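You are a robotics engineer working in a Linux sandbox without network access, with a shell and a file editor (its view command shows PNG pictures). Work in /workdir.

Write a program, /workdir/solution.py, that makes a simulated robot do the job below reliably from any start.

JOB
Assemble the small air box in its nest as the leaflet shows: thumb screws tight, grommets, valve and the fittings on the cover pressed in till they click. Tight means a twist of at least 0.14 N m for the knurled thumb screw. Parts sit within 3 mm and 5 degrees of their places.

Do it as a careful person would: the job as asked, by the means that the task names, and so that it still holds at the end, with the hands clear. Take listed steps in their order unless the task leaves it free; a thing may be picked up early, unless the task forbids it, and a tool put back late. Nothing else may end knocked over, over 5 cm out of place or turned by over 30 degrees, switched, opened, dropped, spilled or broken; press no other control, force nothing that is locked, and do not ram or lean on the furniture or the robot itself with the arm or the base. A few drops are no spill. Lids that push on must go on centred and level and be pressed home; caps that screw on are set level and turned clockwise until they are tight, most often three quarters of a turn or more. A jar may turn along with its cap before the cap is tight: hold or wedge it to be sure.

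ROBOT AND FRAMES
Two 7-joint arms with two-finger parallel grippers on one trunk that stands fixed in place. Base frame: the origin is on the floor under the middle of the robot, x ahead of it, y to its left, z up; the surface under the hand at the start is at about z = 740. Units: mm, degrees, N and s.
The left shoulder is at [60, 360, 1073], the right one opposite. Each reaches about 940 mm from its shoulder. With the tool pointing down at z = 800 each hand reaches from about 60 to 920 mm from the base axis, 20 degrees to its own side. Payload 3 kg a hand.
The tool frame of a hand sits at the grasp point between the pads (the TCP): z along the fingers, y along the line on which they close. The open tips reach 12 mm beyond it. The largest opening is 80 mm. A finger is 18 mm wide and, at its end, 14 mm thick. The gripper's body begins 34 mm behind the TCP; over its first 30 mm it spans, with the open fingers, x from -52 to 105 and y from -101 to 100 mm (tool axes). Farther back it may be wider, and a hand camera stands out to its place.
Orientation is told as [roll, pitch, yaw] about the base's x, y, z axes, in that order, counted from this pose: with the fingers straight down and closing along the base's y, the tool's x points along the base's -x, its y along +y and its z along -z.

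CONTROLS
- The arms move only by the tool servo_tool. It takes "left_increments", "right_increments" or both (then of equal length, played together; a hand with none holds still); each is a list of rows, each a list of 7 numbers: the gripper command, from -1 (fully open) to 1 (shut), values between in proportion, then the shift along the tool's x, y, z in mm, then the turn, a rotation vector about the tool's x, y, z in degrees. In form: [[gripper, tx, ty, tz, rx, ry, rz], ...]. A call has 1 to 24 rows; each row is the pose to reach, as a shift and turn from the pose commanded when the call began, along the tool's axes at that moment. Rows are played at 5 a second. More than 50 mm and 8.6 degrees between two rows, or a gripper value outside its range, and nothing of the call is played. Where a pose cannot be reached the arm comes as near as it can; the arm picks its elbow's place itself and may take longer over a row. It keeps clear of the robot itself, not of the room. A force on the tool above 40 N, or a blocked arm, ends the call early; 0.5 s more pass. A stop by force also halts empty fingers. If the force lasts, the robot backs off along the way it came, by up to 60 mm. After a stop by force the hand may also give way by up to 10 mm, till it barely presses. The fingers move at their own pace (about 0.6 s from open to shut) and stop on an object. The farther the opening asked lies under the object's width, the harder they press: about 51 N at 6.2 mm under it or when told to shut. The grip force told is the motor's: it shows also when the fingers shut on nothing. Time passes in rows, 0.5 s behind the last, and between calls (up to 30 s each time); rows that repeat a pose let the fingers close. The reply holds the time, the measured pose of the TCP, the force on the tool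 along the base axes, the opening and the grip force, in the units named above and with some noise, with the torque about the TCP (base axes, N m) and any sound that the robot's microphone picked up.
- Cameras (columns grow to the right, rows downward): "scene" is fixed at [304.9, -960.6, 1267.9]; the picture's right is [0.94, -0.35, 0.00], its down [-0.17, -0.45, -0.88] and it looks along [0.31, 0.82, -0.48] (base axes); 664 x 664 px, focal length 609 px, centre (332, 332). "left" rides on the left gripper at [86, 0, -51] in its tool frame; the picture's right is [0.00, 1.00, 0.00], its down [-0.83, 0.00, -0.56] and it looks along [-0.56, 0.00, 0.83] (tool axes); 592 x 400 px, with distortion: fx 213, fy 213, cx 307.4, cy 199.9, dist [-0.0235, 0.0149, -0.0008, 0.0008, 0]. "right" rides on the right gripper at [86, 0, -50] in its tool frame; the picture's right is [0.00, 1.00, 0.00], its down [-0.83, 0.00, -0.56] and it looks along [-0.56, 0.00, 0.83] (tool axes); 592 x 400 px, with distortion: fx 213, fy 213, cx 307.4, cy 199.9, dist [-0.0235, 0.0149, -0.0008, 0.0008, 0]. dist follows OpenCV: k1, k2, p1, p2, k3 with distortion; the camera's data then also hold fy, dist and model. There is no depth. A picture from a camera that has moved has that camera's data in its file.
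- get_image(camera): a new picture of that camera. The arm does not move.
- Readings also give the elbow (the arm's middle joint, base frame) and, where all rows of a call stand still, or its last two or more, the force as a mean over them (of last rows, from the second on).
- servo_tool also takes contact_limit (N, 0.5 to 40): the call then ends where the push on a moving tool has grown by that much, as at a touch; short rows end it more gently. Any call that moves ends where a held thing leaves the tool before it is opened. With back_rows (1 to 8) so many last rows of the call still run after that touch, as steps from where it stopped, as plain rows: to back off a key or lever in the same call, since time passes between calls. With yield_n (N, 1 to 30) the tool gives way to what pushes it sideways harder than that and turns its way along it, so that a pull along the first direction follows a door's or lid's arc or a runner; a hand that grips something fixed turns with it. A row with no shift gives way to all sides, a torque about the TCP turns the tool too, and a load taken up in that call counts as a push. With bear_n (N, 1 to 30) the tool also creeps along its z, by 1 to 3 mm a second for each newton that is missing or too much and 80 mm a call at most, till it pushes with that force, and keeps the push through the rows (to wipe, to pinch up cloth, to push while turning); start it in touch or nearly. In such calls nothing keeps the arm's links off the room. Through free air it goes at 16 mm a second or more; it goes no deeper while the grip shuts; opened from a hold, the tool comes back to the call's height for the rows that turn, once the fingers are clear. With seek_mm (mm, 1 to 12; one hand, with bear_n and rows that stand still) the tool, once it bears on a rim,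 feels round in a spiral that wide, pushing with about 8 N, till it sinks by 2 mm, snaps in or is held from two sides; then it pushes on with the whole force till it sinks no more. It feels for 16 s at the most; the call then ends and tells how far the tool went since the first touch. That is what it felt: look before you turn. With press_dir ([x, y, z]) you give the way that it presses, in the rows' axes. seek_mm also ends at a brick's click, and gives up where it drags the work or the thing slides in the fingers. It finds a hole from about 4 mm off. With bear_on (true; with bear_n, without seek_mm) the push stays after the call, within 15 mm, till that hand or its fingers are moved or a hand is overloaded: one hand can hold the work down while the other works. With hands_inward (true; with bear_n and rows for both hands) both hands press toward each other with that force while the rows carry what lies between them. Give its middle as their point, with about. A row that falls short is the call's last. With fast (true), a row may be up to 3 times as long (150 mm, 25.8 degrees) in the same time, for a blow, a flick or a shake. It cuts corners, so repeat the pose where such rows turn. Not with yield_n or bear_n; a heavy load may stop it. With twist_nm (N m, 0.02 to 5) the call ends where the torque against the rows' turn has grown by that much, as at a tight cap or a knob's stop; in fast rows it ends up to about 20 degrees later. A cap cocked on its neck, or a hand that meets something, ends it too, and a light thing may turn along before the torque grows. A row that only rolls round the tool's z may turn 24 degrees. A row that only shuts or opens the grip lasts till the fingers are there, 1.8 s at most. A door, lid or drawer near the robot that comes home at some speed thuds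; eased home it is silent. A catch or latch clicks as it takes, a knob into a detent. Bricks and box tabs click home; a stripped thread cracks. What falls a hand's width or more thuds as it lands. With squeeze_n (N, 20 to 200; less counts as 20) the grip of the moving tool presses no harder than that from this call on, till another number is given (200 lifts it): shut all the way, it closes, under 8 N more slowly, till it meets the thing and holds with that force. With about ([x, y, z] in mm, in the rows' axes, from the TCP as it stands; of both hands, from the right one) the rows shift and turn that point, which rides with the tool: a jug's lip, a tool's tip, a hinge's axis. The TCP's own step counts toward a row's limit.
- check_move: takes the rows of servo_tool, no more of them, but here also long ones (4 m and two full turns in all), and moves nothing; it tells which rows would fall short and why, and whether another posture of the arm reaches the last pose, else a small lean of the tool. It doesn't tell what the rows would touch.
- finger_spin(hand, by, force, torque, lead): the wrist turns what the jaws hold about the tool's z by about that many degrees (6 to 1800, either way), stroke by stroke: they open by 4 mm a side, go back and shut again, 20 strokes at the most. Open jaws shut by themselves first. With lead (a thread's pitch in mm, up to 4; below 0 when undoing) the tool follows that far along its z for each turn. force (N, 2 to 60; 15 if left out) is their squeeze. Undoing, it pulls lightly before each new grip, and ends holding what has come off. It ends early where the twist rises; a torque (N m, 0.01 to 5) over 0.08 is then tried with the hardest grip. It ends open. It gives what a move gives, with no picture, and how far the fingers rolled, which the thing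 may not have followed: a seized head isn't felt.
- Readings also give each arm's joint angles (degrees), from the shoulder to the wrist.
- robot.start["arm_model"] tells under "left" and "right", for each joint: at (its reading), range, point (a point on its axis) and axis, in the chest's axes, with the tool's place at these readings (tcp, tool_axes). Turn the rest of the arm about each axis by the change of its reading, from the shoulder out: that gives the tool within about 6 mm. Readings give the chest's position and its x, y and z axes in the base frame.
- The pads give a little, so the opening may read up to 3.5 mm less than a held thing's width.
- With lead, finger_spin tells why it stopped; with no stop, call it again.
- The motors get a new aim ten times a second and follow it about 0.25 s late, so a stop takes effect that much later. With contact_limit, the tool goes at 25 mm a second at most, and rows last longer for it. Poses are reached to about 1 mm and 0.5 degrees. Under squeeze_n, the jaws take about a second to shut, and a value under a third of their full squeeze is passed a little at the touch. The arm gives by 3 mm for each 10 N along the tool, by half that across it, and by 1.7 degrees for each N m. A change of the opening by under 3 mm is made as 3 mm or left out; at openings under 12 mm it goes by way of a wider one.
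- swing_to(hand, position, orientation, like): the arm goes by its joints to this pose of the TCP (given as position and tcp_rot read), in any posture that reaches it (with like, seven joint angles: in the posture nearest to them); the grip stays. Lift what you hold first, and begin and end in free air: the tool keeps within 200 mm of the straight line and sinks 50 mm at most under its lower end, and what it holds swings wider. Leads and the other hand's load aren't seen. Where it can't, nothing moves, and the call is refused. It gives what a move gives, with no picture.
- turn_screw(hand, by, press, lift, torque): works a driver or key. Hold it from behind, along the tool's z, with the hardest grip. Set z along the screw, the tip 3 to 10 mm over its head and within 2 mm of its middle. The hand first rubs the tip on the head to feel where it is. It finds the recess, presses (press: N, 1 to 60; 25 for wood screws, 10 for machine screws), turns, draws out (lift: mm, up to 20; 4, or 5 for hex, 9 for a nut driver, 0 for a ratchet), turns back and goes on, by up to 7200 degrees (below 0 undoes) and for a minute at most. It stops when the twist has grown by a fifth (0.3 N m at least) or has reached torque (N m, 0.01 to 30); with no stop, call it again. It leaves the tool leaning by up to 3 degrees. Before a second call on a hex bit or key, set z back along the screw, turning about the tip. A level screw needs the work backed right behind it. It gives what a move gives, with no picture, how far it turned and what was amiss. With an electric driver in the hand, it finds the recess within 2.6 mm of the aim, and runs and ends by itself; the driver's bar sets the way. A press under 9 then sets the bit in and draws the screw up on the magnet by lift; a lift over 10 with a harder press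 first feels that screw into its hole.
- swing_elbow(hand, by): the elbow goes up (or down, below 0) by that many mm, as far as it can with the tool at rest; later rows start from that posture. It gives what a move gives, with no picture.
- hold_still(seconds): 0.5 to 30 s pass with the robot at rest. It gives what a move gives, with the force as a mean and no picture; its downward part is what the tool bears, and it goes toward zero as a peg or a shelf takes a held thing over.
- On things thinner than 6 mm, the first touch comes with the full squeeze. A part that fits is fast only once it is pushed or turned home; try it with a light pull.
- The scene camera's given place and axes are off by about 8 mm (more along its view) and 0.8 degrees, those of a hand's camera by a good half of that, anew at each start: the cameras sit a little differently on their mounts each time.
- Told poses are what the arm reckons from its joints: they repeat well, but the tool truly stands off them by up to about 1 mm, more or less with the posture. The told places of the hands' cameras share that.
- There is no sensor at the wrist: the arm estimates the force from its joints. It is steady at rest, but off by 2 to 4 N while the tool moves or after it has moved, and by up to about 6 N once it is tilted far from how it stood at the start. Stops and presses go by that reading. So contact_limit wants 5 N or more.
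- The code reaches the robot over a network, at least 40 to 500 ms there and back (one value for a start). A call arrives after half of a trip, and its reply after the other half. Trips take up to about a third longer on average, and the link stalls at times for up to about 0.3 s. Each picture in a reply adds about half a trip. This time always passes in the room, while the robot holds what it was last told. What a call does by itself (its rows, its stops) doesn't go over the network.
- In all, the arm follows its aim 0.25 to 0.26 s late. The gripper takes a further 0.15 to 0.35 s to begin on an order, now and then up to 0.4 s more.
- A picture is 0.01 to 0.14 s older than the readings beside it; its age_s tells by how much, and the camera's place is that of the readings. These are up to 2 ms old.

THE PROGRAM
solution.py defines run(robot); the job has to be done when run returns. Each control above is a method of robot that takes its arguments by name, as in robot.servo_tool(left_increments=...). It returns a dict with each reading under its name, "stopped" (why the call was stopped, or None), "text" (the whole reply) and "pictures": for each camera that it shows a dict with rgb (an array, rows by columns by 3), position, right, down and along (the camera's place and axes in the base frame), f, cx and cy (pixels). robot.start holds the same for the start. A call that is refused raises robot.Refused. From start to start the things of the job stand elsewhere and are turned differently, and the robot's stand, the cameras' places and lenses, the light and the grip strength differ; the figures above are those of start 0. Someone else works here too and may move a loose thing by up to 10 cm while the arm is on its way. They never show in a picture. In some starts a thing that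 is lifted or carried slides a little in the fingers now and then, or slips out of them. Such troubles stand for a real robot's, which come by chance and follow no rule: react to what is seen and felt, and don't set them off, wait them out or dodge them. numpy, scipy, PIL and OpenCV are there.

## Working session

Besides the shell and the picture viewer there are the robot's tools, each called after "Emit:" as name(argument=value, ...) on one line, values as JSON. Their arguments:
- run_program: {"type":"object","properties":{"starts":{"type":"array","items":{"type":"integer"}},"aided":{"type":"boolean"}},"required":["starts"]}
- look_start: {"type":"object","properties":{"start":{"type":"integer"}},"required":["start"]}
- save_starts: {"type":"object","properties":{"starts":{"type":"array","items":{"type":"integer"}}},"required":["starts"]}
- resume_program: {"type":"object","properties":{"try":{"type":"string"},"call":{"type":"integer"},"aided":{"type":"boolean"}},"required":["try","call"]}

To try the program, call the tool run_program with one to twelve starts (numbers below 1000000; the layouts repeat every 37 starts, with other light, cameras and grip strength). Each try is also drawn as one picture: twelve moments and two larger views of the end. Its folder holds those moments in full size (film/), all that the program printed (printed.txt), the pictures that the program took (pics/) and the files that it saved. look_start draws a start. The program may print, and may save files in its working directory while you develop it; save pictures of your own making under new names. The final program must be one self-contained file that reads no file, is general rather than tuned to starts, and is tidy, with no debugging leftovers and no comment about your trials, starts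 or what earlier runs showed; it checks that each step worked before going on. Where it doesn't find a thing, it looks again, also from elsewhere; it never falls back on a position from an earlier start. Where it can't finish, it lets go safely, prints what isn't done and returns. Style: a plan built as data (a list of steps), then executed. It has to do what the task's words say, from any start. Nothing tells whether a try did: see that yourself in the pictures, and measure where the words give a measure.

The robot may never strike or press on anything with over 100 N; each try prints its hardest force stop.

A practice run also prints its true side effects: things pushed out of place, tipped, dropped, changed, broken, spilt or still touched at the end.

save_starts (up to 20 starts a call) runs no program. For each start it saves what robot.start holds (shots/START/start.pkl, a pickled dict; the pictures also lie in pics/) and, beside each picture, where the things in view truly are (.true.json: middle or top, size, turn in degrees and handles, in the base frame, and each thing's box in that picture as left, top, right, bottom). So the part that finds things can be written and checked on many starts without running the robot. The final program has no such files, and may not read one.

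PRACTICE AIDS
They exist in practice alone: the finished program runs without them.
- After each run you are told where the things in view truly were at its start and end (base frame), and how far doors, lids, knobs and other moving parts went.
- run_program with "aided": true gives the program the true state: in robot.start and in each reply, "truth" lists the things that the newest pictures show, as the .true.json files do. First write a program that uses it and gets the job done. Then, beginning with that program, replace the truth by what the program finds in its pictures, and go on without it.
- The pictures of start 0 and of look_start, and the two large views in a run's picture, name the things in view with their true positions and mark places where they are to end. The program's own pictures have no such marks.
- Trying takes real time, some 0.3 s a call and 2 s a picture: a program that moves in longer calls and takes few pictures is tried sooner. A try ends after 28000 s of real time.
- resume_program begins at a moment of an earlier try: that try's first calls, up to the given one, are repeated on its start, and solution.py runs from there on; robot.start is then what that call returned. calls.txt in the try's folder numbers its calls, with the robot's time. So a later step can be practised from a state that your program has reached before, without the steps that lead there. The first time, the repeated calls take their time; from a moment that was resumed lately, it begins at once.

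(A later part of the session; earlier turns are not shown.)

```bash
cd /workdir && cat src/65_bench.py src/80_run.py
```

```text
# ------------------------------------------------------------------ the bench

OPTICS = np.array([(0, 1, 0), (-0.83, 0, -0.56), (-0.56, 0, 0.83)])     # a hand camera's right, down and along
SIGHT = turn(Y, -20) @ Z        # the middle of what it sees beyond the fingers
HAND = np.vstack([BODY[::3], finger_points(80)[::9], finger_points(12)[::9]])
HEADROOM = 66                   # an empty hand travels this far over the table at least, clear of anything not yet seen
LOW = 24                        # a load travels this far over the bare table
ROUNDABOUTS = ([], [(-215, -135)], [(215, -135)], [(-215, -135), (150, -135)], [(215, -135), (-150, -135)],
               [(-215, 65)], [(215, 65)], [(0, -150)])      # points by way of which it may go, in the housing's frame
FIXED = ("housing", "nest", *SCENERY)


def viewpoint(eye, yaw, lean):
    R = turn(Z, yaw) @ turn(Y, lean) @ DOWN
    return frame(eye - R @ CAMERA, R)


class Bench:
    """What is known of the things on the bench, and the means to get about among them and to look at them."""

    def __init__(self, robot, wanted):
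        self.wanted, self.heard = wanted, Hearing()
        self.arms = [Arm(robot, side, self.heard) for side in ("left", "right")]
        self.things, self.fitted, self.refuted, self.last_seen = [], {}, [], {}
        self.obscure = set()        # kinds of which the whole bench has shown no clear one

    @property
    def whole(self):
        x, y = self.the("housing").pose[:2, 3]
        return x - 290, x + 380, y - 590, y + 500

    def around(self, point, reach):
        """The part of the table within reach of a point."""
        x, y = self.the("housing").pose[:2, 3]
        return max(point[0] - reach, x - 348), min(point[0] + reach, x + 430), max(point[1] - reach, y - 735), min(point[1] + reach, y + 735)

    def the(self, kind):
        return next(t for t in self.things if t.kind == kind)

    def loose(self, kind=None):
        return [t for t in self.things if t.kind not in FIXED and t not in self.fitted.values() and kind in (None, t.kind)]

    def missing(self, kind):
        return self.wanted[kind] - sum(t.kind == kind for t in self.things)

    def beside(self, thing):
        return [t for t in self.things if t is not thing and np.linalg.norm(t.middle - thing.middle) < t.shape.radius + thing.shape.radius + 50]

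    def relief(self, *without):
        return Relief(t for t in self.things if t not in without)

    def nearer_arm(self, point):
        return self.arms[int(point[1] < self.the("housing").pose[1, 3])]

    def other(self, arm):
        return self.arms[arm is self.arms[0]]

    @staticmethod
    def clear(poses, points, relief):
        lowest = np.min(poses[:, 2, :3] @ points.T, 1) + poses[:, 2, 3]
        return (relief.spare(poses, points, 24) > 12) & (lowest > TABLE + HEADROOM)

    def high_ways(self, arm, goal, points, relief):
        """Ways from over the hand to over a goal at one height, the lowest first."""
        detour = frame((450, (arm.pose[1, 3] + goal[1, 3]) / 2, 0), DOWN)
        for via, height in itertools.product(([], [detour]), np.arange(TABLE + HEADROOM, 1100, 15)):
            corners = [raised(T, max(height - T[2, 3], 0)) for T in (arm.pose, *via, goal)]
            poses = np.array(corners[:1] + [T for pair in itertools.pairwise(corners) for T in arm.chain.sweep(*pair)])
            if self.clear(poses, points, relief).all():
                yield poses

    def low_ways(self, arm, goal, points, relief):
        """Slow ways that keep close over the bench, those first on which a load has least far to fall."""
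        ways = []
        for via in ROUNDABOUTS:
            via = [place(self.the("housing").pose, (*point, 50)) for point in via]
            poses = np.array([arm.pose] + arm.chain.sweep(arm.pose, goal, via, 20))
            over_table, rows = Relief().spare(poses, points, 0), np.arange(len(poses))
            needed = poses[:, 2, 3] + np.maximum(12 - relief.spare(poses, points, 24), LOW - over_table)
            needed[[0, -1]] = np.maximum(needed, poses[:, 2, 3])[[0, -1]]
            lifts = np.max(needed - 14 * abs(rows - rows[:, None]), 1) - poses[:, 2, 3]
            ways.append((np.sum((over_table + lifts) ** 2), shifted(poses, lifts[:, None] * Z)))
        yield from (poses for _, poses in sorted(ways, key=lambda way: way[0]))

    def cross(self, arm, goal, opening):
        """Up, across and down."""
        room = arm, goal, np.vstack([HAND, arm.held.skin[::5]]) if arm.held else HAND, self.relief()
        ways = self.high_ways(*room), self.low_ways(*room)
        for poses in itertools.chain(*(ways[::-1] if arm.held else ways)):
            up, down = between(arm.pose, poses[0], 30), between(poses[-1], goal, 30)
            if arm.chain.can_follow([arm.pose, *up, *poses, *down]):
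                if poses[0, 2, 3] > arm.pose[2, 3] + 0.1:
                    arm.follow(up)
                arm.raise_elbow()
                return arm.follow([*poses[1:], *[poses[-1], *down] * int(poses[-1, 2, 3] > goal[2, 3] + 0.1)], opening)
        raise Setback(f"no way for the {arm.side} hand")

    def go(self, arm, goal, opening=None):
        """Takes the hand to a goal. An arm that is stuck at its limits starts again from home."""
        try:
            self.cross(arm, goal, opening)
        except Setback as setback:
            if isinstance(setback, Lost) or "out of reach" not in arm.trouble and arm.chain.leeway(arm.pose[None])[0] > 3:
                raise
            arm.unwind()
            self.cross(arm, goal, opening)

    def park(self, arm):
        if not arm.parked:
            self.go(arm, arm.home, 80)
            if abs(arm.joints[2]) > 45:
                arm.unwind()

    def travel(self, arm, goal, opening=None):
        """One arm works at a time: the other makes way first. An arm whose shoulder has wound up goes by way of home."""
        self.park(self.other(arm))
        if abs(arm.joints[2]) > 110 and not arm.held:
            self.park(arm)
        self.go(arm, goal, opening)

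    def look_round(self, arm, points, distances, count, relief):
        """So many pictures that show the points well and from different sides."""
        cells = np.unique(np.round((points - points.mean(0))[:, :2] / (0.45 * distances[0])), axis=0, return_inverse=True)[1].ravel()
        aims = np.array([points[cells == k].mean(0) for k in range(cells.max() + 1)])
        R = (turn(Z, np.arange(0, 360, 30))[:, None] @ turn(Y, np.array([-25, -8, 10])) @ DOWN).reshape(-1, 3, 3)
        tools = np.concatenate([frame(aims[:, None] - R @ (CAMERA + d * SIGHT), R).reshape(-1, 4, 4) for d in distances])
        tools = tools[(arm.chain.solve(tools)[1] > 8) & self.clear(tools, HAND, self.relief())]
        postures, points = arm.chain.solve(np.concatenate([tools, [arm.pose]]))[0], points.astype("f4")
        rays = points - (tools[:, None, :3, :3] @ CAMERA + tools[:, None, :3, 3]).astype("f4")
        right, down, along = np.moveaxis(rays @ (tools[:, :3, :3] @ OPTICS.T).astype("f4"), -1, 0)
        shown = (abs(right) < 1.05 * along) & (down > -0.8 * along) & (down < 0.22 * along)
        for share in (0.03, 0.06, 0.1, 0.15, 0.21, 0.28, 0.4):
            shown &= relief.at(points - share * rays) < points[:, 2] - share * rays[..., 2]
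        worth, rays = shown * np.minimum(distances[0] / np.linalg.norm(rays, axis=-1), 1) ** 2, unit(rays)
        gains, chosen = worth / (1 + abs(postures[:-1] - postures[-1]).max(1, keepdims=True) / 500).astype("f4"), []
        while len(chosen) < count and gains.any():
            chosen.append(np.argmax(gains.sum(1)))
            gains *= 1 - worth[chosen[-1]] * (0.3 + 0.7 * np.sum(rays * rays[chosen[-1]], -1).clip(0) ** 6)
            gains[chosen[-1]] = 0
        views, here = [], -1
        while chosen:
            here = min(chosen, key=lambda c: max(gap(arm.pose, tools[c])[0] / 5, *abs(postures[c] - postures[here])))
            chosen.remove(here)
            with contextlib.suppress(Setback):
                self.travel(arm, tools[here], 80)
                views.append(arm.look())
        return views

    def look_over(self, box, distance, count, arms):
        """Pictures of a region, each arm taking the part on its side."""
        relief, points = self.relief(), lattice(box, [8], distance / 6).reshape(-1, 3).astype(float)
        points = points[Relief(t for t in self.things if t.kind in SCENERY).at(points, 10) == TABLE]
        points[:, 2] += relief.at(points)
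        shares = [points[[len(arms) == 1 or self.nearer_arm(p) is arm for p in points]] for arm in arms]
        return [view for arm, share in zip(arms, shares) if len(share)
                for view in self.look_round(arm, share, (distance, 1.3 * distance), round(count * len(share) / len(points)), relief)]

    def survey(self):
        """Finds the nest, corrects the cameras on it, and finds the parts."""
        views = []
        for arm, ys in ((self.arms[1], (-140, 30)), (self.arms[0], (300, 120)), (self.arms[1], (-330, -60))):
            for x, y in ((470, ys[0]), (600, ys[0]), (600, ys[1]), (470, ys[1])):
                self.travel(arm, viewpoint((x, y, TABLE + 220), 0, 15), 80)
                views.append(arm.look())
            station = find_station(views)
            if station[1].score > LIKELY:
                break
        else:
            raise Setback("the housing is not to be seen")
        self.things = station + [Thing("room", SHAPES["room"], station[0].pose)] \
            + [Thing("leaflet", SHAPES["leaflet"], station[0].pose @ flat(x, 230, 0)) for x in (-28, 28)]
        views += self.look_over(self.whole, 225, 40, self.arms[::-1])
        calibrate(station, views_by(station[1], views))
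        self.the("room").pose, leaflet = station[0].pose, find_leaflet(views, station[0].pose)
        if leaflet.score > LIKELY:      # or else all the space in which it may stand is kept clear of
            self.things[3:] = [leaflet]
        self.take_stock(views, self.whole)

    def take_stock(self, views, box, first=None):
        """Forgets the loose things that pictures of a region don't bear out, and looks in them for those that are missing."""
        for thing in self.loose():
            inside = np.all((box[::2] < thing.middle[:2] - 10) & (thing.middle[:2] + 10 < box[1::2]))
            if inside and self.measured(thing, views).score < (LIKELY if thing.kind in LARGE else CLEAR):
                self.forget(thing)
        for kind in (k for k in LARGE if k in self.wanted and self.missing(k)):
            thing = find_large(kind, views, self.things)
            if thing and thing.score > LIKELY:
                self.things.append(thing)
        wanted = {k: self.missing(k) for k in sorted(SMALL, key=lambda k: k != first)}
        self.things += find_small(wanted, views, self.things, box, self.refuted)

    def measured(self, thing, views):
        """A loose thing as new pictures show it."""
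        others = self.beside(thing)
        views = nearest_views(thing, views, 5, others)
        if thing.kind in LARGE:
            return fit(thing, views, others, (9, 6, 4, 3, 2, 1.5))
        relief = self.relief(thing)
        best, centre = at_rest(judged(fit(thing, views, others), views, others, relief), views, others, relief), thing.skin.mean(0)
        for _ in range(2):      # it may have rolled a little
            best = max(best, best_near(thing.kind, centre, views, others, relief), key=lambda t: t.score)
            if best.score > 0.5 or np.linalg.norm(best.skin.mean(0) - centre) < 3:
                break
            centre = best.skin.mean(0)
        return best

    def forget(self, thing):
        self.things.remove(thing)
        self.last_seen[thing.kind] = thing.middle

    def refute(self, thing):
        self.forget(thing)
        self.refuted.append(thing)

    def examine(self, arm, thing):
        """Has a close look at a loose thing, and at what stands beside it. False if that doesn't bear it out."""
        distances = np.array((150, 190, 240) if thing.shape.radius > 50 else (125, 155, 195, 250))
        seen, views, least = thing, [], LIKELY if thing.kind in self.obscure or thing.kind in LARGE else CLEAR
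        for count, farther in ((3, 0), (4, 12)):
            views += self.look_round(arm, seen.skin[::len(seen.skin) // 30], distances + farther, count, self.relief(thing))
            seen = self.measured(thing, views)
            if not 0.27 < seen.score < 0.46:
                break
        for other in set(self.beside(thing)) & set(self.loose()):
            other.pose = self.sighted(other, views).pose
        if seen.score < least:
            self.refute(thing)
            return False
        thing.pose, thing.score = seen.pose, seen.score
        return True

    def sighted(self, thing, views):
        """A thing whose pose is known well, as the hand sees it from where it is now."""
        seen = fit(thing, views, self.beside(thing), (4, 3, 2, 1.5), NEARLY, thing)
        return seen if seen.score > LIKELY and gap(seen.pose, thing.pose)[0] < 4 else thing

    def search(self, kind):
        """Looks for a part, first where one was last seen and then all over the bench. Pauses after each patch."""
        origin = self.the("housing").middle
        last = self.last_seen.get(kind, origin)
        patches = [origin + (x, y, 0) for x in (-200, 30, 260) for y in range(-520, 521, 260)]
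        for middle in [last] * (kind in self.last_seen) + sorted(patches, key=lambda p: np.linalg.norm(p - last)):
            box = self.around(middle, 150)
            self.take_stock(self.look_over(box, 175, 8, [self.nearer_arm(middle)]), box, kind)
            yield

# ------------------------------------------------------------------- the plan

@dataclass(frozen=True, eq=False)
class Step:
    action: object
    seat: Seat = None

    def __str__(self):
        return self.action.__name__.replace("_", " ") + (f" ({self.seat.kind})" if self.seat else "")


def steps(seats, *actions):
    return [Step(action, seat) for seat in seats for action in actions]


GROMMETS = [Seat("grommet", "housing", flat(*ear, 17), entry=7.8, let_go=3, push=30, rest=1.5) for ear in EARS]
BUSHES = [Seat("bush", "housing", flat(*ear, 18.5), entry=16.9, let_go=10, push=30) for ear in EARS]
BAFFLE = Seat("baffle", "housing", flat(-18, 0, 11), entry=22.3, let_go=2.5)
VALVE = Seat("valve", "housing", flat(*VALVE_BOSS, 12), entry=7.3, let_go=1, push=30, rest=5.1)
GRID = Seat("grid", "housing", flat(0, 0, 33.7), entry=28.3, let_go=3)
FILTER = Seat("filter", "housing", flat(0, 0, 44), entry=18, let_go=3)
COVER = Seat("cover", "housing", flat(0, 0, 63.1), entry=4.5, let_go=2.2)
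SCREWS = [Seat("screw", "cover", flat(*LUGS[k], -0.6), entry=10.6, let_go=8.2) for k in (0, 3, 1, 2)]
FITTINGS = [Seat("bung", "cover", flat(*BUNG_BOSS, 24), entry=7.5, let_go=2, push=30, rest=5.6),
            Seat("elbow", "cover", flat(*ELBOW_BOSS, 24, 180), entry=7.5, let_go=2, push=30, rest=5.6),
            Seat("sensor", "cover", flat(*SENSOR_BOSS, 25.1, -90), entry=6.6, let_go=2, push=30, rest=4.5),
            Seat("straightener", "cover", flat(*TUBE, 43.9), entry=13.7, let_go=2, push=8),
            Seat("cap", "cover", flat(*TUBE, 48.1), entry=9.5, let_go=2, push=30, rest=1.3)]
MEND = Step(Job.mend)

PLAN = [
    Step(Job.survey),
    *steps(GROMMETS, Job.fit_part, Job.press),
    *steps(BUSHES, Job.fit_part, Job.press),
    MEND,
    *steps([BAFFLE], Job.fit_part),
    *steps([VALVE], Job.fit_part, Job.press),
    *steps(BUSHES, Job.inspect),
    *steps([GRID, FILTER, COVER], Job.fit_part),
    *steps(SCREWS, Job.locate_base, Job.fit_part, Job.start_screw),
    *steps(SCREWS, Job.tighten),
    *steps(FITTINGS, Job.fit_part, Job.press),
    *steps(BUSHES, Job.inspect),
    Step(Job.hands_clear),
]
ATTEMPTS = 10


def attempt(job, step):
    """Carries out a step, or else recovers from the setback. A pop calls for mending before the work goes on."""
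    troubles = (Setback, job.arms[0].robot.Refused)
    try:
        step.action(job, *[step.seat] * bool(step.seat))
        job.done.add(step)
    except troubles as setback:
        print(f"{step}: {setback}")
        job.tries[step] += ATTEMPTS if isinstance(setback, DeadEnd) else 1
        with contextlib.suppress(*troubles):
            job.recover()
            if job.tries[step] in (3, 6) and step.action is Job.fit_part:
                job.review()
    if job.heard.popped and MEND in job.done and job.faults[MEND] < ATTEMPTS:
        job.faults[MEND] += 1
        job.done.remove(MEND)


def run(robot):
    job = Job(robot, Counter(step.seat.kind for step in PLAN if step.action is Job.fit_part))
    while (to_do := [step for step in PLAN if step not in job.done]) and job.tries[to_do[0]] < ATTEMPTS:
        attempt(job, to_do[0])
    if to_do:
        attempt(job, PLAN[-1])
        print("Not done:", ", ".join(str(step) for step in PLAN if step not in job.done))
    else:
        print("The air box is assembled.")
```

```bash
cd /workdir && cat src/50_find.py
```

```text
# ------------------------------------------------------------- finding things

# A colour: red, green and blue as shares of the largest, their tolerance, and the range of the largest.
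COLOURS = {
    "blue": ((0.36, 0.54, 1), 0.27, 0.0, 2.0),
    "black": ((1, 1, 1), 0.3, 0.0, 0.68),
    "orange": ((1, 0.5, 0.3), 0.22, 0.2, 2.0),
    "red": ((1, 0.33, 0.28), 0.24, 0.15, 2.0),
    "yellow": ((1, 0.78, 0.36), 0.27, 0.15, 2.0),
    "green": ((0.35, 1, 0.5), 0.38, 0.1, 2.0),
    "rubber": ((0.95, 0.95, 1), 0.3, 0.0, 0.72),
    "grey": ((0.93, 0.95, 1), 0.36, 0.0, 2.0),
}
BENCH = (260, 1040, -680, 680)      # where things may lie: the least and greatest x and y


def has_colour(colours, name):
    hue, tolerance, darkest, lightest = COLOURS[name]
    r, g, b = np.moveaxis(colours, -1, 0)
    value = np.maximum(np.maximum(r, g), b)
    miss = sum(((channel + 0.05) / (value + 0.05) - share) ** 2 for channel, share in zip((r, g, b), hue))
    return (miss < tolerance ** 2) & (value >= darkest) & (value <= lightest)


def lattice(box, heights, step):
    return np.stack(np.meshgrid(np.arange(box[0], box[1], step), np.arange(box[2], box[3], step), heights,
                                indexing="ij"), -1).astype("f4")


def vote(views, points, test):
    """For each point, the share of the views near it in which test(view, pixels) gives 1; -1 abstains."""
    shape, points = points.shape[:-1], points.reshape(-1, 3)
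    yes, asked = np.zeros(len(points)), np.full(len(points), 0.25)
    for view in views:
        distance = np.linalg.norm(points - view.eye.astype("f4"), axis=1)
        i = np.flatnonzero(distance < 380)
        uv = view.project(points[i])
        shown = sample(view.free, uv, cv2.INTER_NEAREST) > 0
        i, answers = i[shown], test(view, uv[shown])
        yes[i] += (answers > 0) * (200 / distance[i]) ** 2
        asked[i] += (answers >= 0) * (200 / distance[i]) ** 2
    return (yes / asked).reshape(shape)


def peaks(values, size, least):
    """The indices of the local maxima, the highest first."""
    at = np.argwhere((values == ndimage.maximum_filter(values, size)) & (values > least))
    return at[np.argsort(-values[tuple(at.T)])]


def nearest_views(thing, views, count=6, others=()):
    """The views that show a thing best."""
    def worth(view):
        points = skin[view.shows(skin)]
        for other in others:
            points = points[~other.hides(points, view.eye)]
        return (len(points) / len(skin)) ** 0.5 / np.linalg.norm(view.eye - thing.middle)

    skin = thing.skin[::len(thing.shape.skin) // 40]
    worths = {view: worth(view) for view in views if np.linalg.norm(view.eye - thing.middle) < 420}
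    return [v for v in sorted(worths, key=worths.get, reverse=True)[:count] if worths[v] > 0.3 * max(worths.values())]


def views_by(thing, views):
    return [view for view in views if np.linalg.norm(thing.skin[::9] - view.eye, axis=1).min() < 270]


LARGE = {"housing": ("black", 50), "cover": ("black", 10), "grid": ("black", 5), "filter": ("orange", 20)}


def flat_guesses(kind, views, box=BENCH, step=3.5):
    """Poses at which a large thing, flat on the table, would cover a patch of its colour."""
    colour, height = LARGE[kind]
    shape, points = SHAPES[kind], lattice(box, [TABLE + height], step)
    seen = vote(views, points, lambda view, uv: has_colour(view.colours(uv), colour))[..., 0].astype("f4")
    half, yaws, match = int(shape.radius / step) + 5, np.arange(0, 180, 4.0), []
    for yaw in yaws:
        cells = np.round(shape.skin[shape.skin_colours == ""] @ turn(Z, yaw).T / step).astype(int) + half
        inside = np.zeros((2 * half + 1,) * 2, "u1")
        inside[cells[:, 0], cells[:, 1]] = 1
        around = cv2.dilate(inside, np.ones((7, 7), "u1")) - inside
        match.append(cv2.filter2D(seen, -1, inside / inside.sum() - around / around.sum(), borderType=cv2.BORDER_CONSTANT))
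    return [flat(*points[i, j, 0, :2], TABLE, yaws[np.argmax([m[i, j] for m in match])] + flip)
            for i, j in peaks(np.max(match, 0), 21, 0.05)[:4] for flip in (0, 180)]


def find_large(kind, views, others):
    guesses = [Thing(kind, SHAPES[kind], pose) for pose in flat_guesses(kind, views)
               if all(np.linalg.norm((t.middle - pose[:3, 3])[:2]) > 80 for t in others if t.kind in LARGE)]
    return max((fit(t, nearest_views(t, views, 4), others, (9, 7, 5, 4, 3, 2), RESTING) for t in guesses),
               key=lambda t: t.score, default=None)


def find_station(views):
    """The housing, and its nest with the trays. The cameras' mounts are corrected on them."""
    def blue_behind(pose):
        return vote(views, place(pose, trays), lambda v, uv: has_colour(v.colours(uv), "blue")).mean()

    trays = SHAPES["nest"].skin[SHAPES["nest"].skin_colours == "blue"][::9]
    pose = max(flat_guesses("housing", views), key=blue_behind, default=np.eye(4))
    station = [Thing(kind, SHAPES[kind], pose) for kind in ("housing", "nest")]
    if blue_behind(pose) < 0.2:
        return station
    calibrate(station, views_by(station[1], views))
    return [Thing(t.kind, t.shape, t.pose, fit(t, nearest_views(t, views, 8), station, (2, 1.5), RESTING).score) for t in station]


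def find_leaflet(views, station):
    """The leaflet, which stands behind the trays."""
    guess = Thing("leaflet", SHAPES["leaflet"], station @ flat(0, 240, 0))
    near = [v for v in views if np.linalg.norm(v.eye - place(guess.pose, 40 * Z)) < 330]
    near = sorted(near, key=lambda v: -len(seen_edges(guess, v)[0]))[:6]
    return max((fit(guess.at(guess.pose @ flat(x, y, 0)), near, (), (8, 6, 4, 3, 2, 1.5), RESTING)
                for x in range(-28, 29, 7) for y in range(-12, 13, 6)), key=lambda t: t.score)


SCENERY = ("leaflet", "room")
SMALL = {"cap": "red", "valve": "red", "bung": "yellow", "bush": "yellow", "elbow": "green", "straightener": "grey",
         "grommet": "rubber", "screw": "grey", "baffle": "grey", "sensor": "grey"}
LIKELY, CLEAR = 0.3, 0.37       # the scores at which a part is worth a close look, and at which that look bears it out
SURE = {"grommet": 0.58, "screw": 0.42}     # those at which no better one is sought, if not 0.5
BEVELLED = {"sensor": 1.2}                  # what makes up for edges that don't show well
NOT_ROUND = ("baffle", "elbow", "sensor")
# The tilts at which a part rests on its side, if not only at 90.
LYING = {"screw": (75, 90), "bush": (80, 90), "grommet": (67, 90), "bung": (62, 98), "baffle": (72, 90),
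         "cap": (109,), "straightener": (90, 137)}


def covered(view, things, colour=None):
    """Where the things' pieces (those of one colour, if given) lie in the picture."""
    mask = np.zeros(view.rgb.shape[:2], "u1")
    for thing in things:
        for piece in (p for p in thing.shape.solids if colour is None or (p.colour or "") == colour):
            points = place(thing.pose, piece.wire)
            ahead = (points - view.eye) @ view.pose[:3, 2] > 5
            if ahead.any():
                cv2.fillConvexPoly(mask, cv2.convexHull(np.round(view.project(points[ahead])).astype("i4")), 1)
    return mask


def strange(view, known):
    """1 where the picture shows neither the bare table nor a known thing, 0 where it does, -1 where it can't tell."""
    def morph(mask, how, size):
        return cv2.morphologyEx(mask.astype("u1"), how, cv2.getStructuringElement(cv2.MORPH_ELLIPSE, (size, size))) > 0

    colours, edges = view.colours(), view.edges()
    black = morph(covered(view, [t for t in known if t.kind in ("housing", "cover")]), cv2.MORPH_ERODE, 9)
    blue, bright = has_colour(colours, "blue"), ~has_colour(colours, "grey") | black & (colours.max(2) > 0.82)
    trays = covered(view, [t for t in known if t.kind == "nest"], "blue")
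    plain = covered(view, [t for t in known if t.kind not in (*SMALL, "filter")], "")
    rest = covered(view, [t for t in known if t.kind in (*SMALL, "filter")]) | covered(view, known, "card")
    sharp = (np.hypot(edges[..., 0], edges[..., 1]) > 0.035) & ~morph(trays | plain | rest, cv2.MORPH_DILATE, 9)
    dark = has_colour(colours, "rubber") & morph(sharp, cv2.MORPH_DILATE, 11)
    odd = np.where(trays, ~blue, bright | dark | morph(sharp, cv2.MORPH_CLOSE, 11))
    odd = morph(odd & ~(blue & morph(trays, cv2.MORPH_DILATE, 7)), cv2.MORPH_OPEN, 5)
    hidden = morph(plain, cv2.MORPH_DILATE, 3) & ~(bright & odd) | morph(rest, cv2.MORPH_DILATE, 5)
    return np.where(hidden, -1, odd).astype("i2")


def spots(kind, points, weights):
    """The middles of the places where the weights gather, the fullest first."""
    reach, weights = min(SHAPES[kind].radius, 40), weights.copy()
    cells = ((points[:, :2] - points[:, :2].min(0, initial=1e9)) / 3 + 0.5).astype(int)
    while weights.sum() > 1:
        mass = np.zeros(cells.max(0) + 1, "f4")
        np.maximum.at(mass, tuple(cells.T), weights)
        mass = cv2.GaussianBlur(mass, (0, 0), reach / 9, borderType=cv2.BORDER_CONSTANT)[tuple(cells.T)]
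        if mass.max() < 0.04:
            return
        middle = points[np.argmax(mass)]
        share = weights * (1 - np.sum((points - middle)[:, :2] ** 2, 1) / reach ** 2).clip(1e-9)
        yield share @ points / share.sum()
        weights[np.linalg.norm((points - middle)[:, :2], axis=1) < 0.7 * reach] = 0


def sphere(count):
    k = np.arange(count) + 0.5
    return turn(Z, 137.508 * k) @ turn(Y, np.degrees(np.arccos(1 - 2 * k / count)))


@functools.cache
def turns_of(kind):
    """Ways in which a part may lie, the upright one first, and the weights of its edges as seen from all round."""
    shape, yaws = SHAPES[kind], turn(Z, np.arange(0, 360, 6 if kind == "baffle" else 22.5))
    if kind == "baffle":
        turns = np.concatenate([yaws[:30], *(yaws @ turn(Y, a) for a in LYING[kind]),
                                *(yaws @ turn(X, slant) @ turn(Y, a) for slant in (11, 25) for a in (-75, 0, 75))])
    elif kind in NOT_ROUND:
        turns = np.concatenate([yaws, (sphere(44)[:, None] @ yaws).reshape(-1, 3, 3)])
    else:
        tilts = LYING.get(kind, (90,)) + (10, 20) * (kind in ("cap", "straightener"))
        turns = np.concatenate([[np.eye(3), turn(Y, 180)], sphere(70), *(turn(Z, np.arange(0, 360, 12)) @ turn(Y, a) for a in tilts)])
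    eyes = sphere(200)[:, :, 2]
    weights = np.zeros((len(eyes), len(shape.points)), "f4")
    for row, eye in zip(weights, eyes):
        i, silhouette = shape.outline(shape.middle + 200 * eye)
        row[i] = shape.lengths[i] * np.where(silhouette, 1.0, 0.6)
    return turns, eyes, weights


def guesses_near(kind, centre, floor, views):
    """Poses near a point, between the table and a floor, that put a part's edges on the views' edges; the best first."""
    shape, (turns, eyes, table) = SHAPES[kind], turns_of(kind)
    wide, middle = 3 * round(min(0.45 * shape.radius, 18) / 3), shape.skin.mean(0)
    offsets = (shape.points - middle) @ np.swapaxes(turns, 1, 2)
    tangents = shape.tangents @ np.swapaxes(turns, 1, 2)
    bottom = floor - 21 if floor > TABLE + 21 else TABLE - 2
    shifts = lattice((-wide, wide + 1) * 2, np.arange(bottom + 5, floor + max(30, 0.65 * shape.radius), 3) - centre[2], 3).reshape(-1, 3)
    lowest = centre[2] + shifts[:, 2] + offsets[..., 2].min(1)[:, None]
    possible = (lowest > bottom) & (lowest < floor + 3)
    shifts, possible = shifts[possible.any(0)], possible[:, possible.any(0)]
    hits, total = np.zeros(possible.shape, "f4"), np.full((len(turns), 1), 15.0)
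    for view in views:
        weights = table[np.argmax((view.eye - centre) @ turns @ eyes.T, axis=1)]
        h, i = np.nonzero(weights)
        uv = view.project(centre + offsets[h, i])
        along = view.project(centre + offsets[h, i] + 0.1 * tangents[h, i]) - uv
        slant = np.round(np.arctan2(along[:, 0], -along[:, 1]) * 8 / np.pi).astype(int) % 8
        moves = np.round(view.project(centre + shifts) - view.project(centre)).astype(int)
        low, high = np.floor(uv.min(0)) + moves.min(0), np.ceil(uv.max(0)) + moves.max(0) + 1
        if (high - low).max() > 500:
            continue
        contrast = view.edges(np.dstack(np.meshgrid(*map(np.arange, low, high))))
        size = np.hypot(contrast[..., :1], contrast[..., 1:])
        contrast = cv2.GaussianBlur(contrast * size / (size ** 2 + FAINT ** 2), (0, 0), 0.9)
        strength = contrast @ np.array([(np.cos(a), np.sin(a)) for a in np.arange(8) * np.pi / 4], "f4").T
        strides = 8 * np.array([1, strength.shape[1]])
        cells, cell = np.unique(np.round(uv - low).astype(int) @ strides + slant, return_inverse=True)
        moves, move = np.unique(moves @ strides, return_inverse=True)
        template = sparse.csr_matrix((weights[h, i], (h, cell)), (len(turns), len(cells)))
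        strength = np.maximum(strength, 0.5 * strength)
        hits += np.hstack([template @ strength.take(cells[:, None] + moves[k:k + 32]) for k in range(0, len(moves), 32)])[:, move]
        total += weights.sum(1, keepdims=True)
    merits, guesses = possible * hits / total, []
    worth = merits.max(1) * total[:, 0] ** 0.2
    while len(guesses) < 5 and worth.max() > 0:
        h = np.argmax(worth * (turns[:, 2, 2] > 0.999) if not guesses else worth)
        guesses.append(Thing(kind, shape, frame(centre + shifts[np.argmax(merits[h])] - turns[h] @ middle, turns[h]), merits[h].max()))
        worth[(angle(turns[:, :, 2], turns[h, :, 2]) < 25) & ((kind not in NOT_ROUND) | (angle(turns[:, :, 0], turns[h, :, 0]) < 25))] = 0
    return [t for t in guesses if t.score > max(0.7 * merits.max(), 0.1)]


def guesses_in_holes(kind, centre, others):
    """The part standing in a hole near a point, as deep as it goes."""
    shape = SHAPES[kind]
    for other, hole in ((t, h) for t in others if t.kind == "nest" for h in t.shape.holes):
        at = hole.high.mean(0)
        if np.linalg.norm((place(other.pose, at) - centre)[:2]) < 0.5 * shape.radius + 5:
            for yaw in (0, 90, 180, 270) if kind in NOT_ROUND else (0,):
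                poses = (flat(*at[:2], z, yaw) for z in np.arange(2, at[2] - 4))
                for pose in itertools.islice((T for T in poses if not other.shape.blocks(place(T, shape.skin), 0.5).any()), 1):
                    yield Thing(kind, shape, other.pose @ pose)


def judged(thing, views, others, relief):
    """The thing, its score lowered if little of it shows, if its colour is wrong, or if it couldn't lie so."""
    right = seen = 0
    for view in views:
        points, normals = thing.skin[::3], thing.shape.skin_normals[::3] @ thing.pose[:3, :3].T
        keep = (np.sum(normals * unit(view.eye - points), 1) > 0.3) & view.shows(points)
        for other in others:
            keep[keep] = ~other.hides(points[keep], view.eye)
        colours, own = view.colours(view.project(points[keep])), thing.shape.skin_colours[::3][keep]
        right += np.where(own == "blue", has_colour(colours, "blue"), has_colour(colours, SMALL[thing.kind])).sum()
        seen += keep.sum()
    core = place(thing.pose, thing.shape.skin - 1.7 * thing.shape.skin_normals)
    sunk = np.any([thing.skin[:, 2] < TABLE - 2.5] + [o.shape.blocks(place(inverse(o.pose), core), 0.3) for o in others], 0)
    gaps = thing.skin[:, 2] - relief.at(thing.skin, 2)
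    afloat = max(gaps[side * thing.shape.skin[:, 1] > -8].min() for side in SIGNS)
    colour, shown = right / (seen + 1), seen / max(len(views), 1) / len(thing.shape.skin[::3])
    thing.score *= min(1, colour / 0.65) * min(1, shown / 0.16) ** 0.5 * np.exp(-10 * max(sunk.mean() - 0.02, 0) - max(afloat - 3, 0) / 15)
    thing.score *= BEVELLED.get(thing.kind, 1)
    return thing


def at_rest(thing, views, others, relief):
    """The thing in a nearby pose in which it could rest on a level floor, if the views bear that out."""
    axis, found = thing.pose[:3, 2], [thing]
    for lean in (a for a in (0, 180, *LYING.get(thing.kind, [90])) if abs(a - tilt(thing.pose)) < 18):
        across = unit(np.cross(Z, axis + 1e-6 * X))
        rest = thing.at(twisted(thing.pose, turn(across, lean - tilt(thing.pose)), thing.middle))
        drop = np.min(rest.skin[:, 2] - relief.at(rest.skin))
        for aside in (0, -3, 3) if thing.kind in ("screw", "bush") and 0 < lean < 180 else (0,):
            guess = rest.at(shifted(rest.pose, aside * across - drop * Z * (abs(drop) < 4)))
            found.append(judged(fit(guess, views, others, (3, 2, 2, 1.5), RESTING if abs(drop) < 4 else LEVEL),
                                views, others, relief))
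    return max(found, key=lambda t: t.score * (0.83 if t is thing else 1))


def best_near(kind, centre, views, known, relief):
    """A part's best pose near a point."""
    probe = Thing(kind, SHAPES[kind], frame(centre - SHAPES[kind].middle + 6 * Z))
    others = [t for t in known if np.linalg.norm(t.middle - centre) < t.shape.radius + 50]
    views = nearest_views(probe, views, 6, others)
    guesses = guesses_near(kind, centre, min(relief.at(centre, 12), centre[2] + 8), views[:4])
    found = [fit(t, views, others, (4, 3, 2, 1.5)) for t in guesses] \
        + [fit(t, views, others, (2, 1.5), LEVEL) for t in guesses_in_holes(kind, centre, others)]
    best = max((judged(t, views, others, relief) for t in found), key=lambda t: t.score, default=probe)
    return at_rest(best, views, others, relief) if best.score > 0.2 else best


def find_small(wanted, views, known, box, refuted=()):
    """The small parts in a region, but for the refuted ones; wanted tells how many of each kind there are at most."""
    def mark(view, uv):
        return sample(marks[view], uv, cv2.INTER_NEAREST)

    def coloured(view, uv):
        return np.where(mark(view, uv) > 0, has_colour(view.colours(uv), SMALL[kind]), mark(view, uv))

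    relief, points = Relief(known), lattice(box, [7, 13, 20, 45], 3.0)
    points[..., 2] += relief.at(points) * (1, 1, 1, 0) + (0, 0, 0, TABLE)      # the last is for parts that stand up
    points = points[(points[..., 2] > relief.at(points)) & (Relief(t for t in known if t.kind in SCENERY).at(points) == TABLE)]
    marks, found = {view: strange(view, known) for view in views}, []
    points = points[vote(views, points, mark) > 0.3]
    for kind in (k for k in wanted if wanted[k]):
        tries = wanted[kind] + (8 if kind in ("sensor", "baffle", "elbow") else 20)
        guesses, best = [], []
        weights = vote(views, points, coloured) ** 3 * np.where(points[:, 2] == TABLE + 45, {"screw": 3, "baffle": 1}.get(kind, 0), 1)
        for centre in itertools.islice(spots(kind, points, weights), tries):
            guesses.append(best_near(kind, centre, views, known + found, relief))
            best = []
            for thing in sorted(guesses, key=lambda t: -t.score):
                taken = found + best + [t for t in refuted if t.kind == kind and thing.score < max(t.score + 0.08, 0.48)]
                if thing.score > LIKELY and all(np.linalg.norm(t.middle - thing.middle) > 11 for t in taken):
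                    best.append(thing)
            if sum(t.score > SURE.get(kind, 0.5) for t in best) >= wanted[kind]:
                break
        for thing in best[:wanted[kind]]:
            found.append(thing)
            points = points[thing.shape.depth(place(inverse(thing.pose), points)) < -7]
    return found
```

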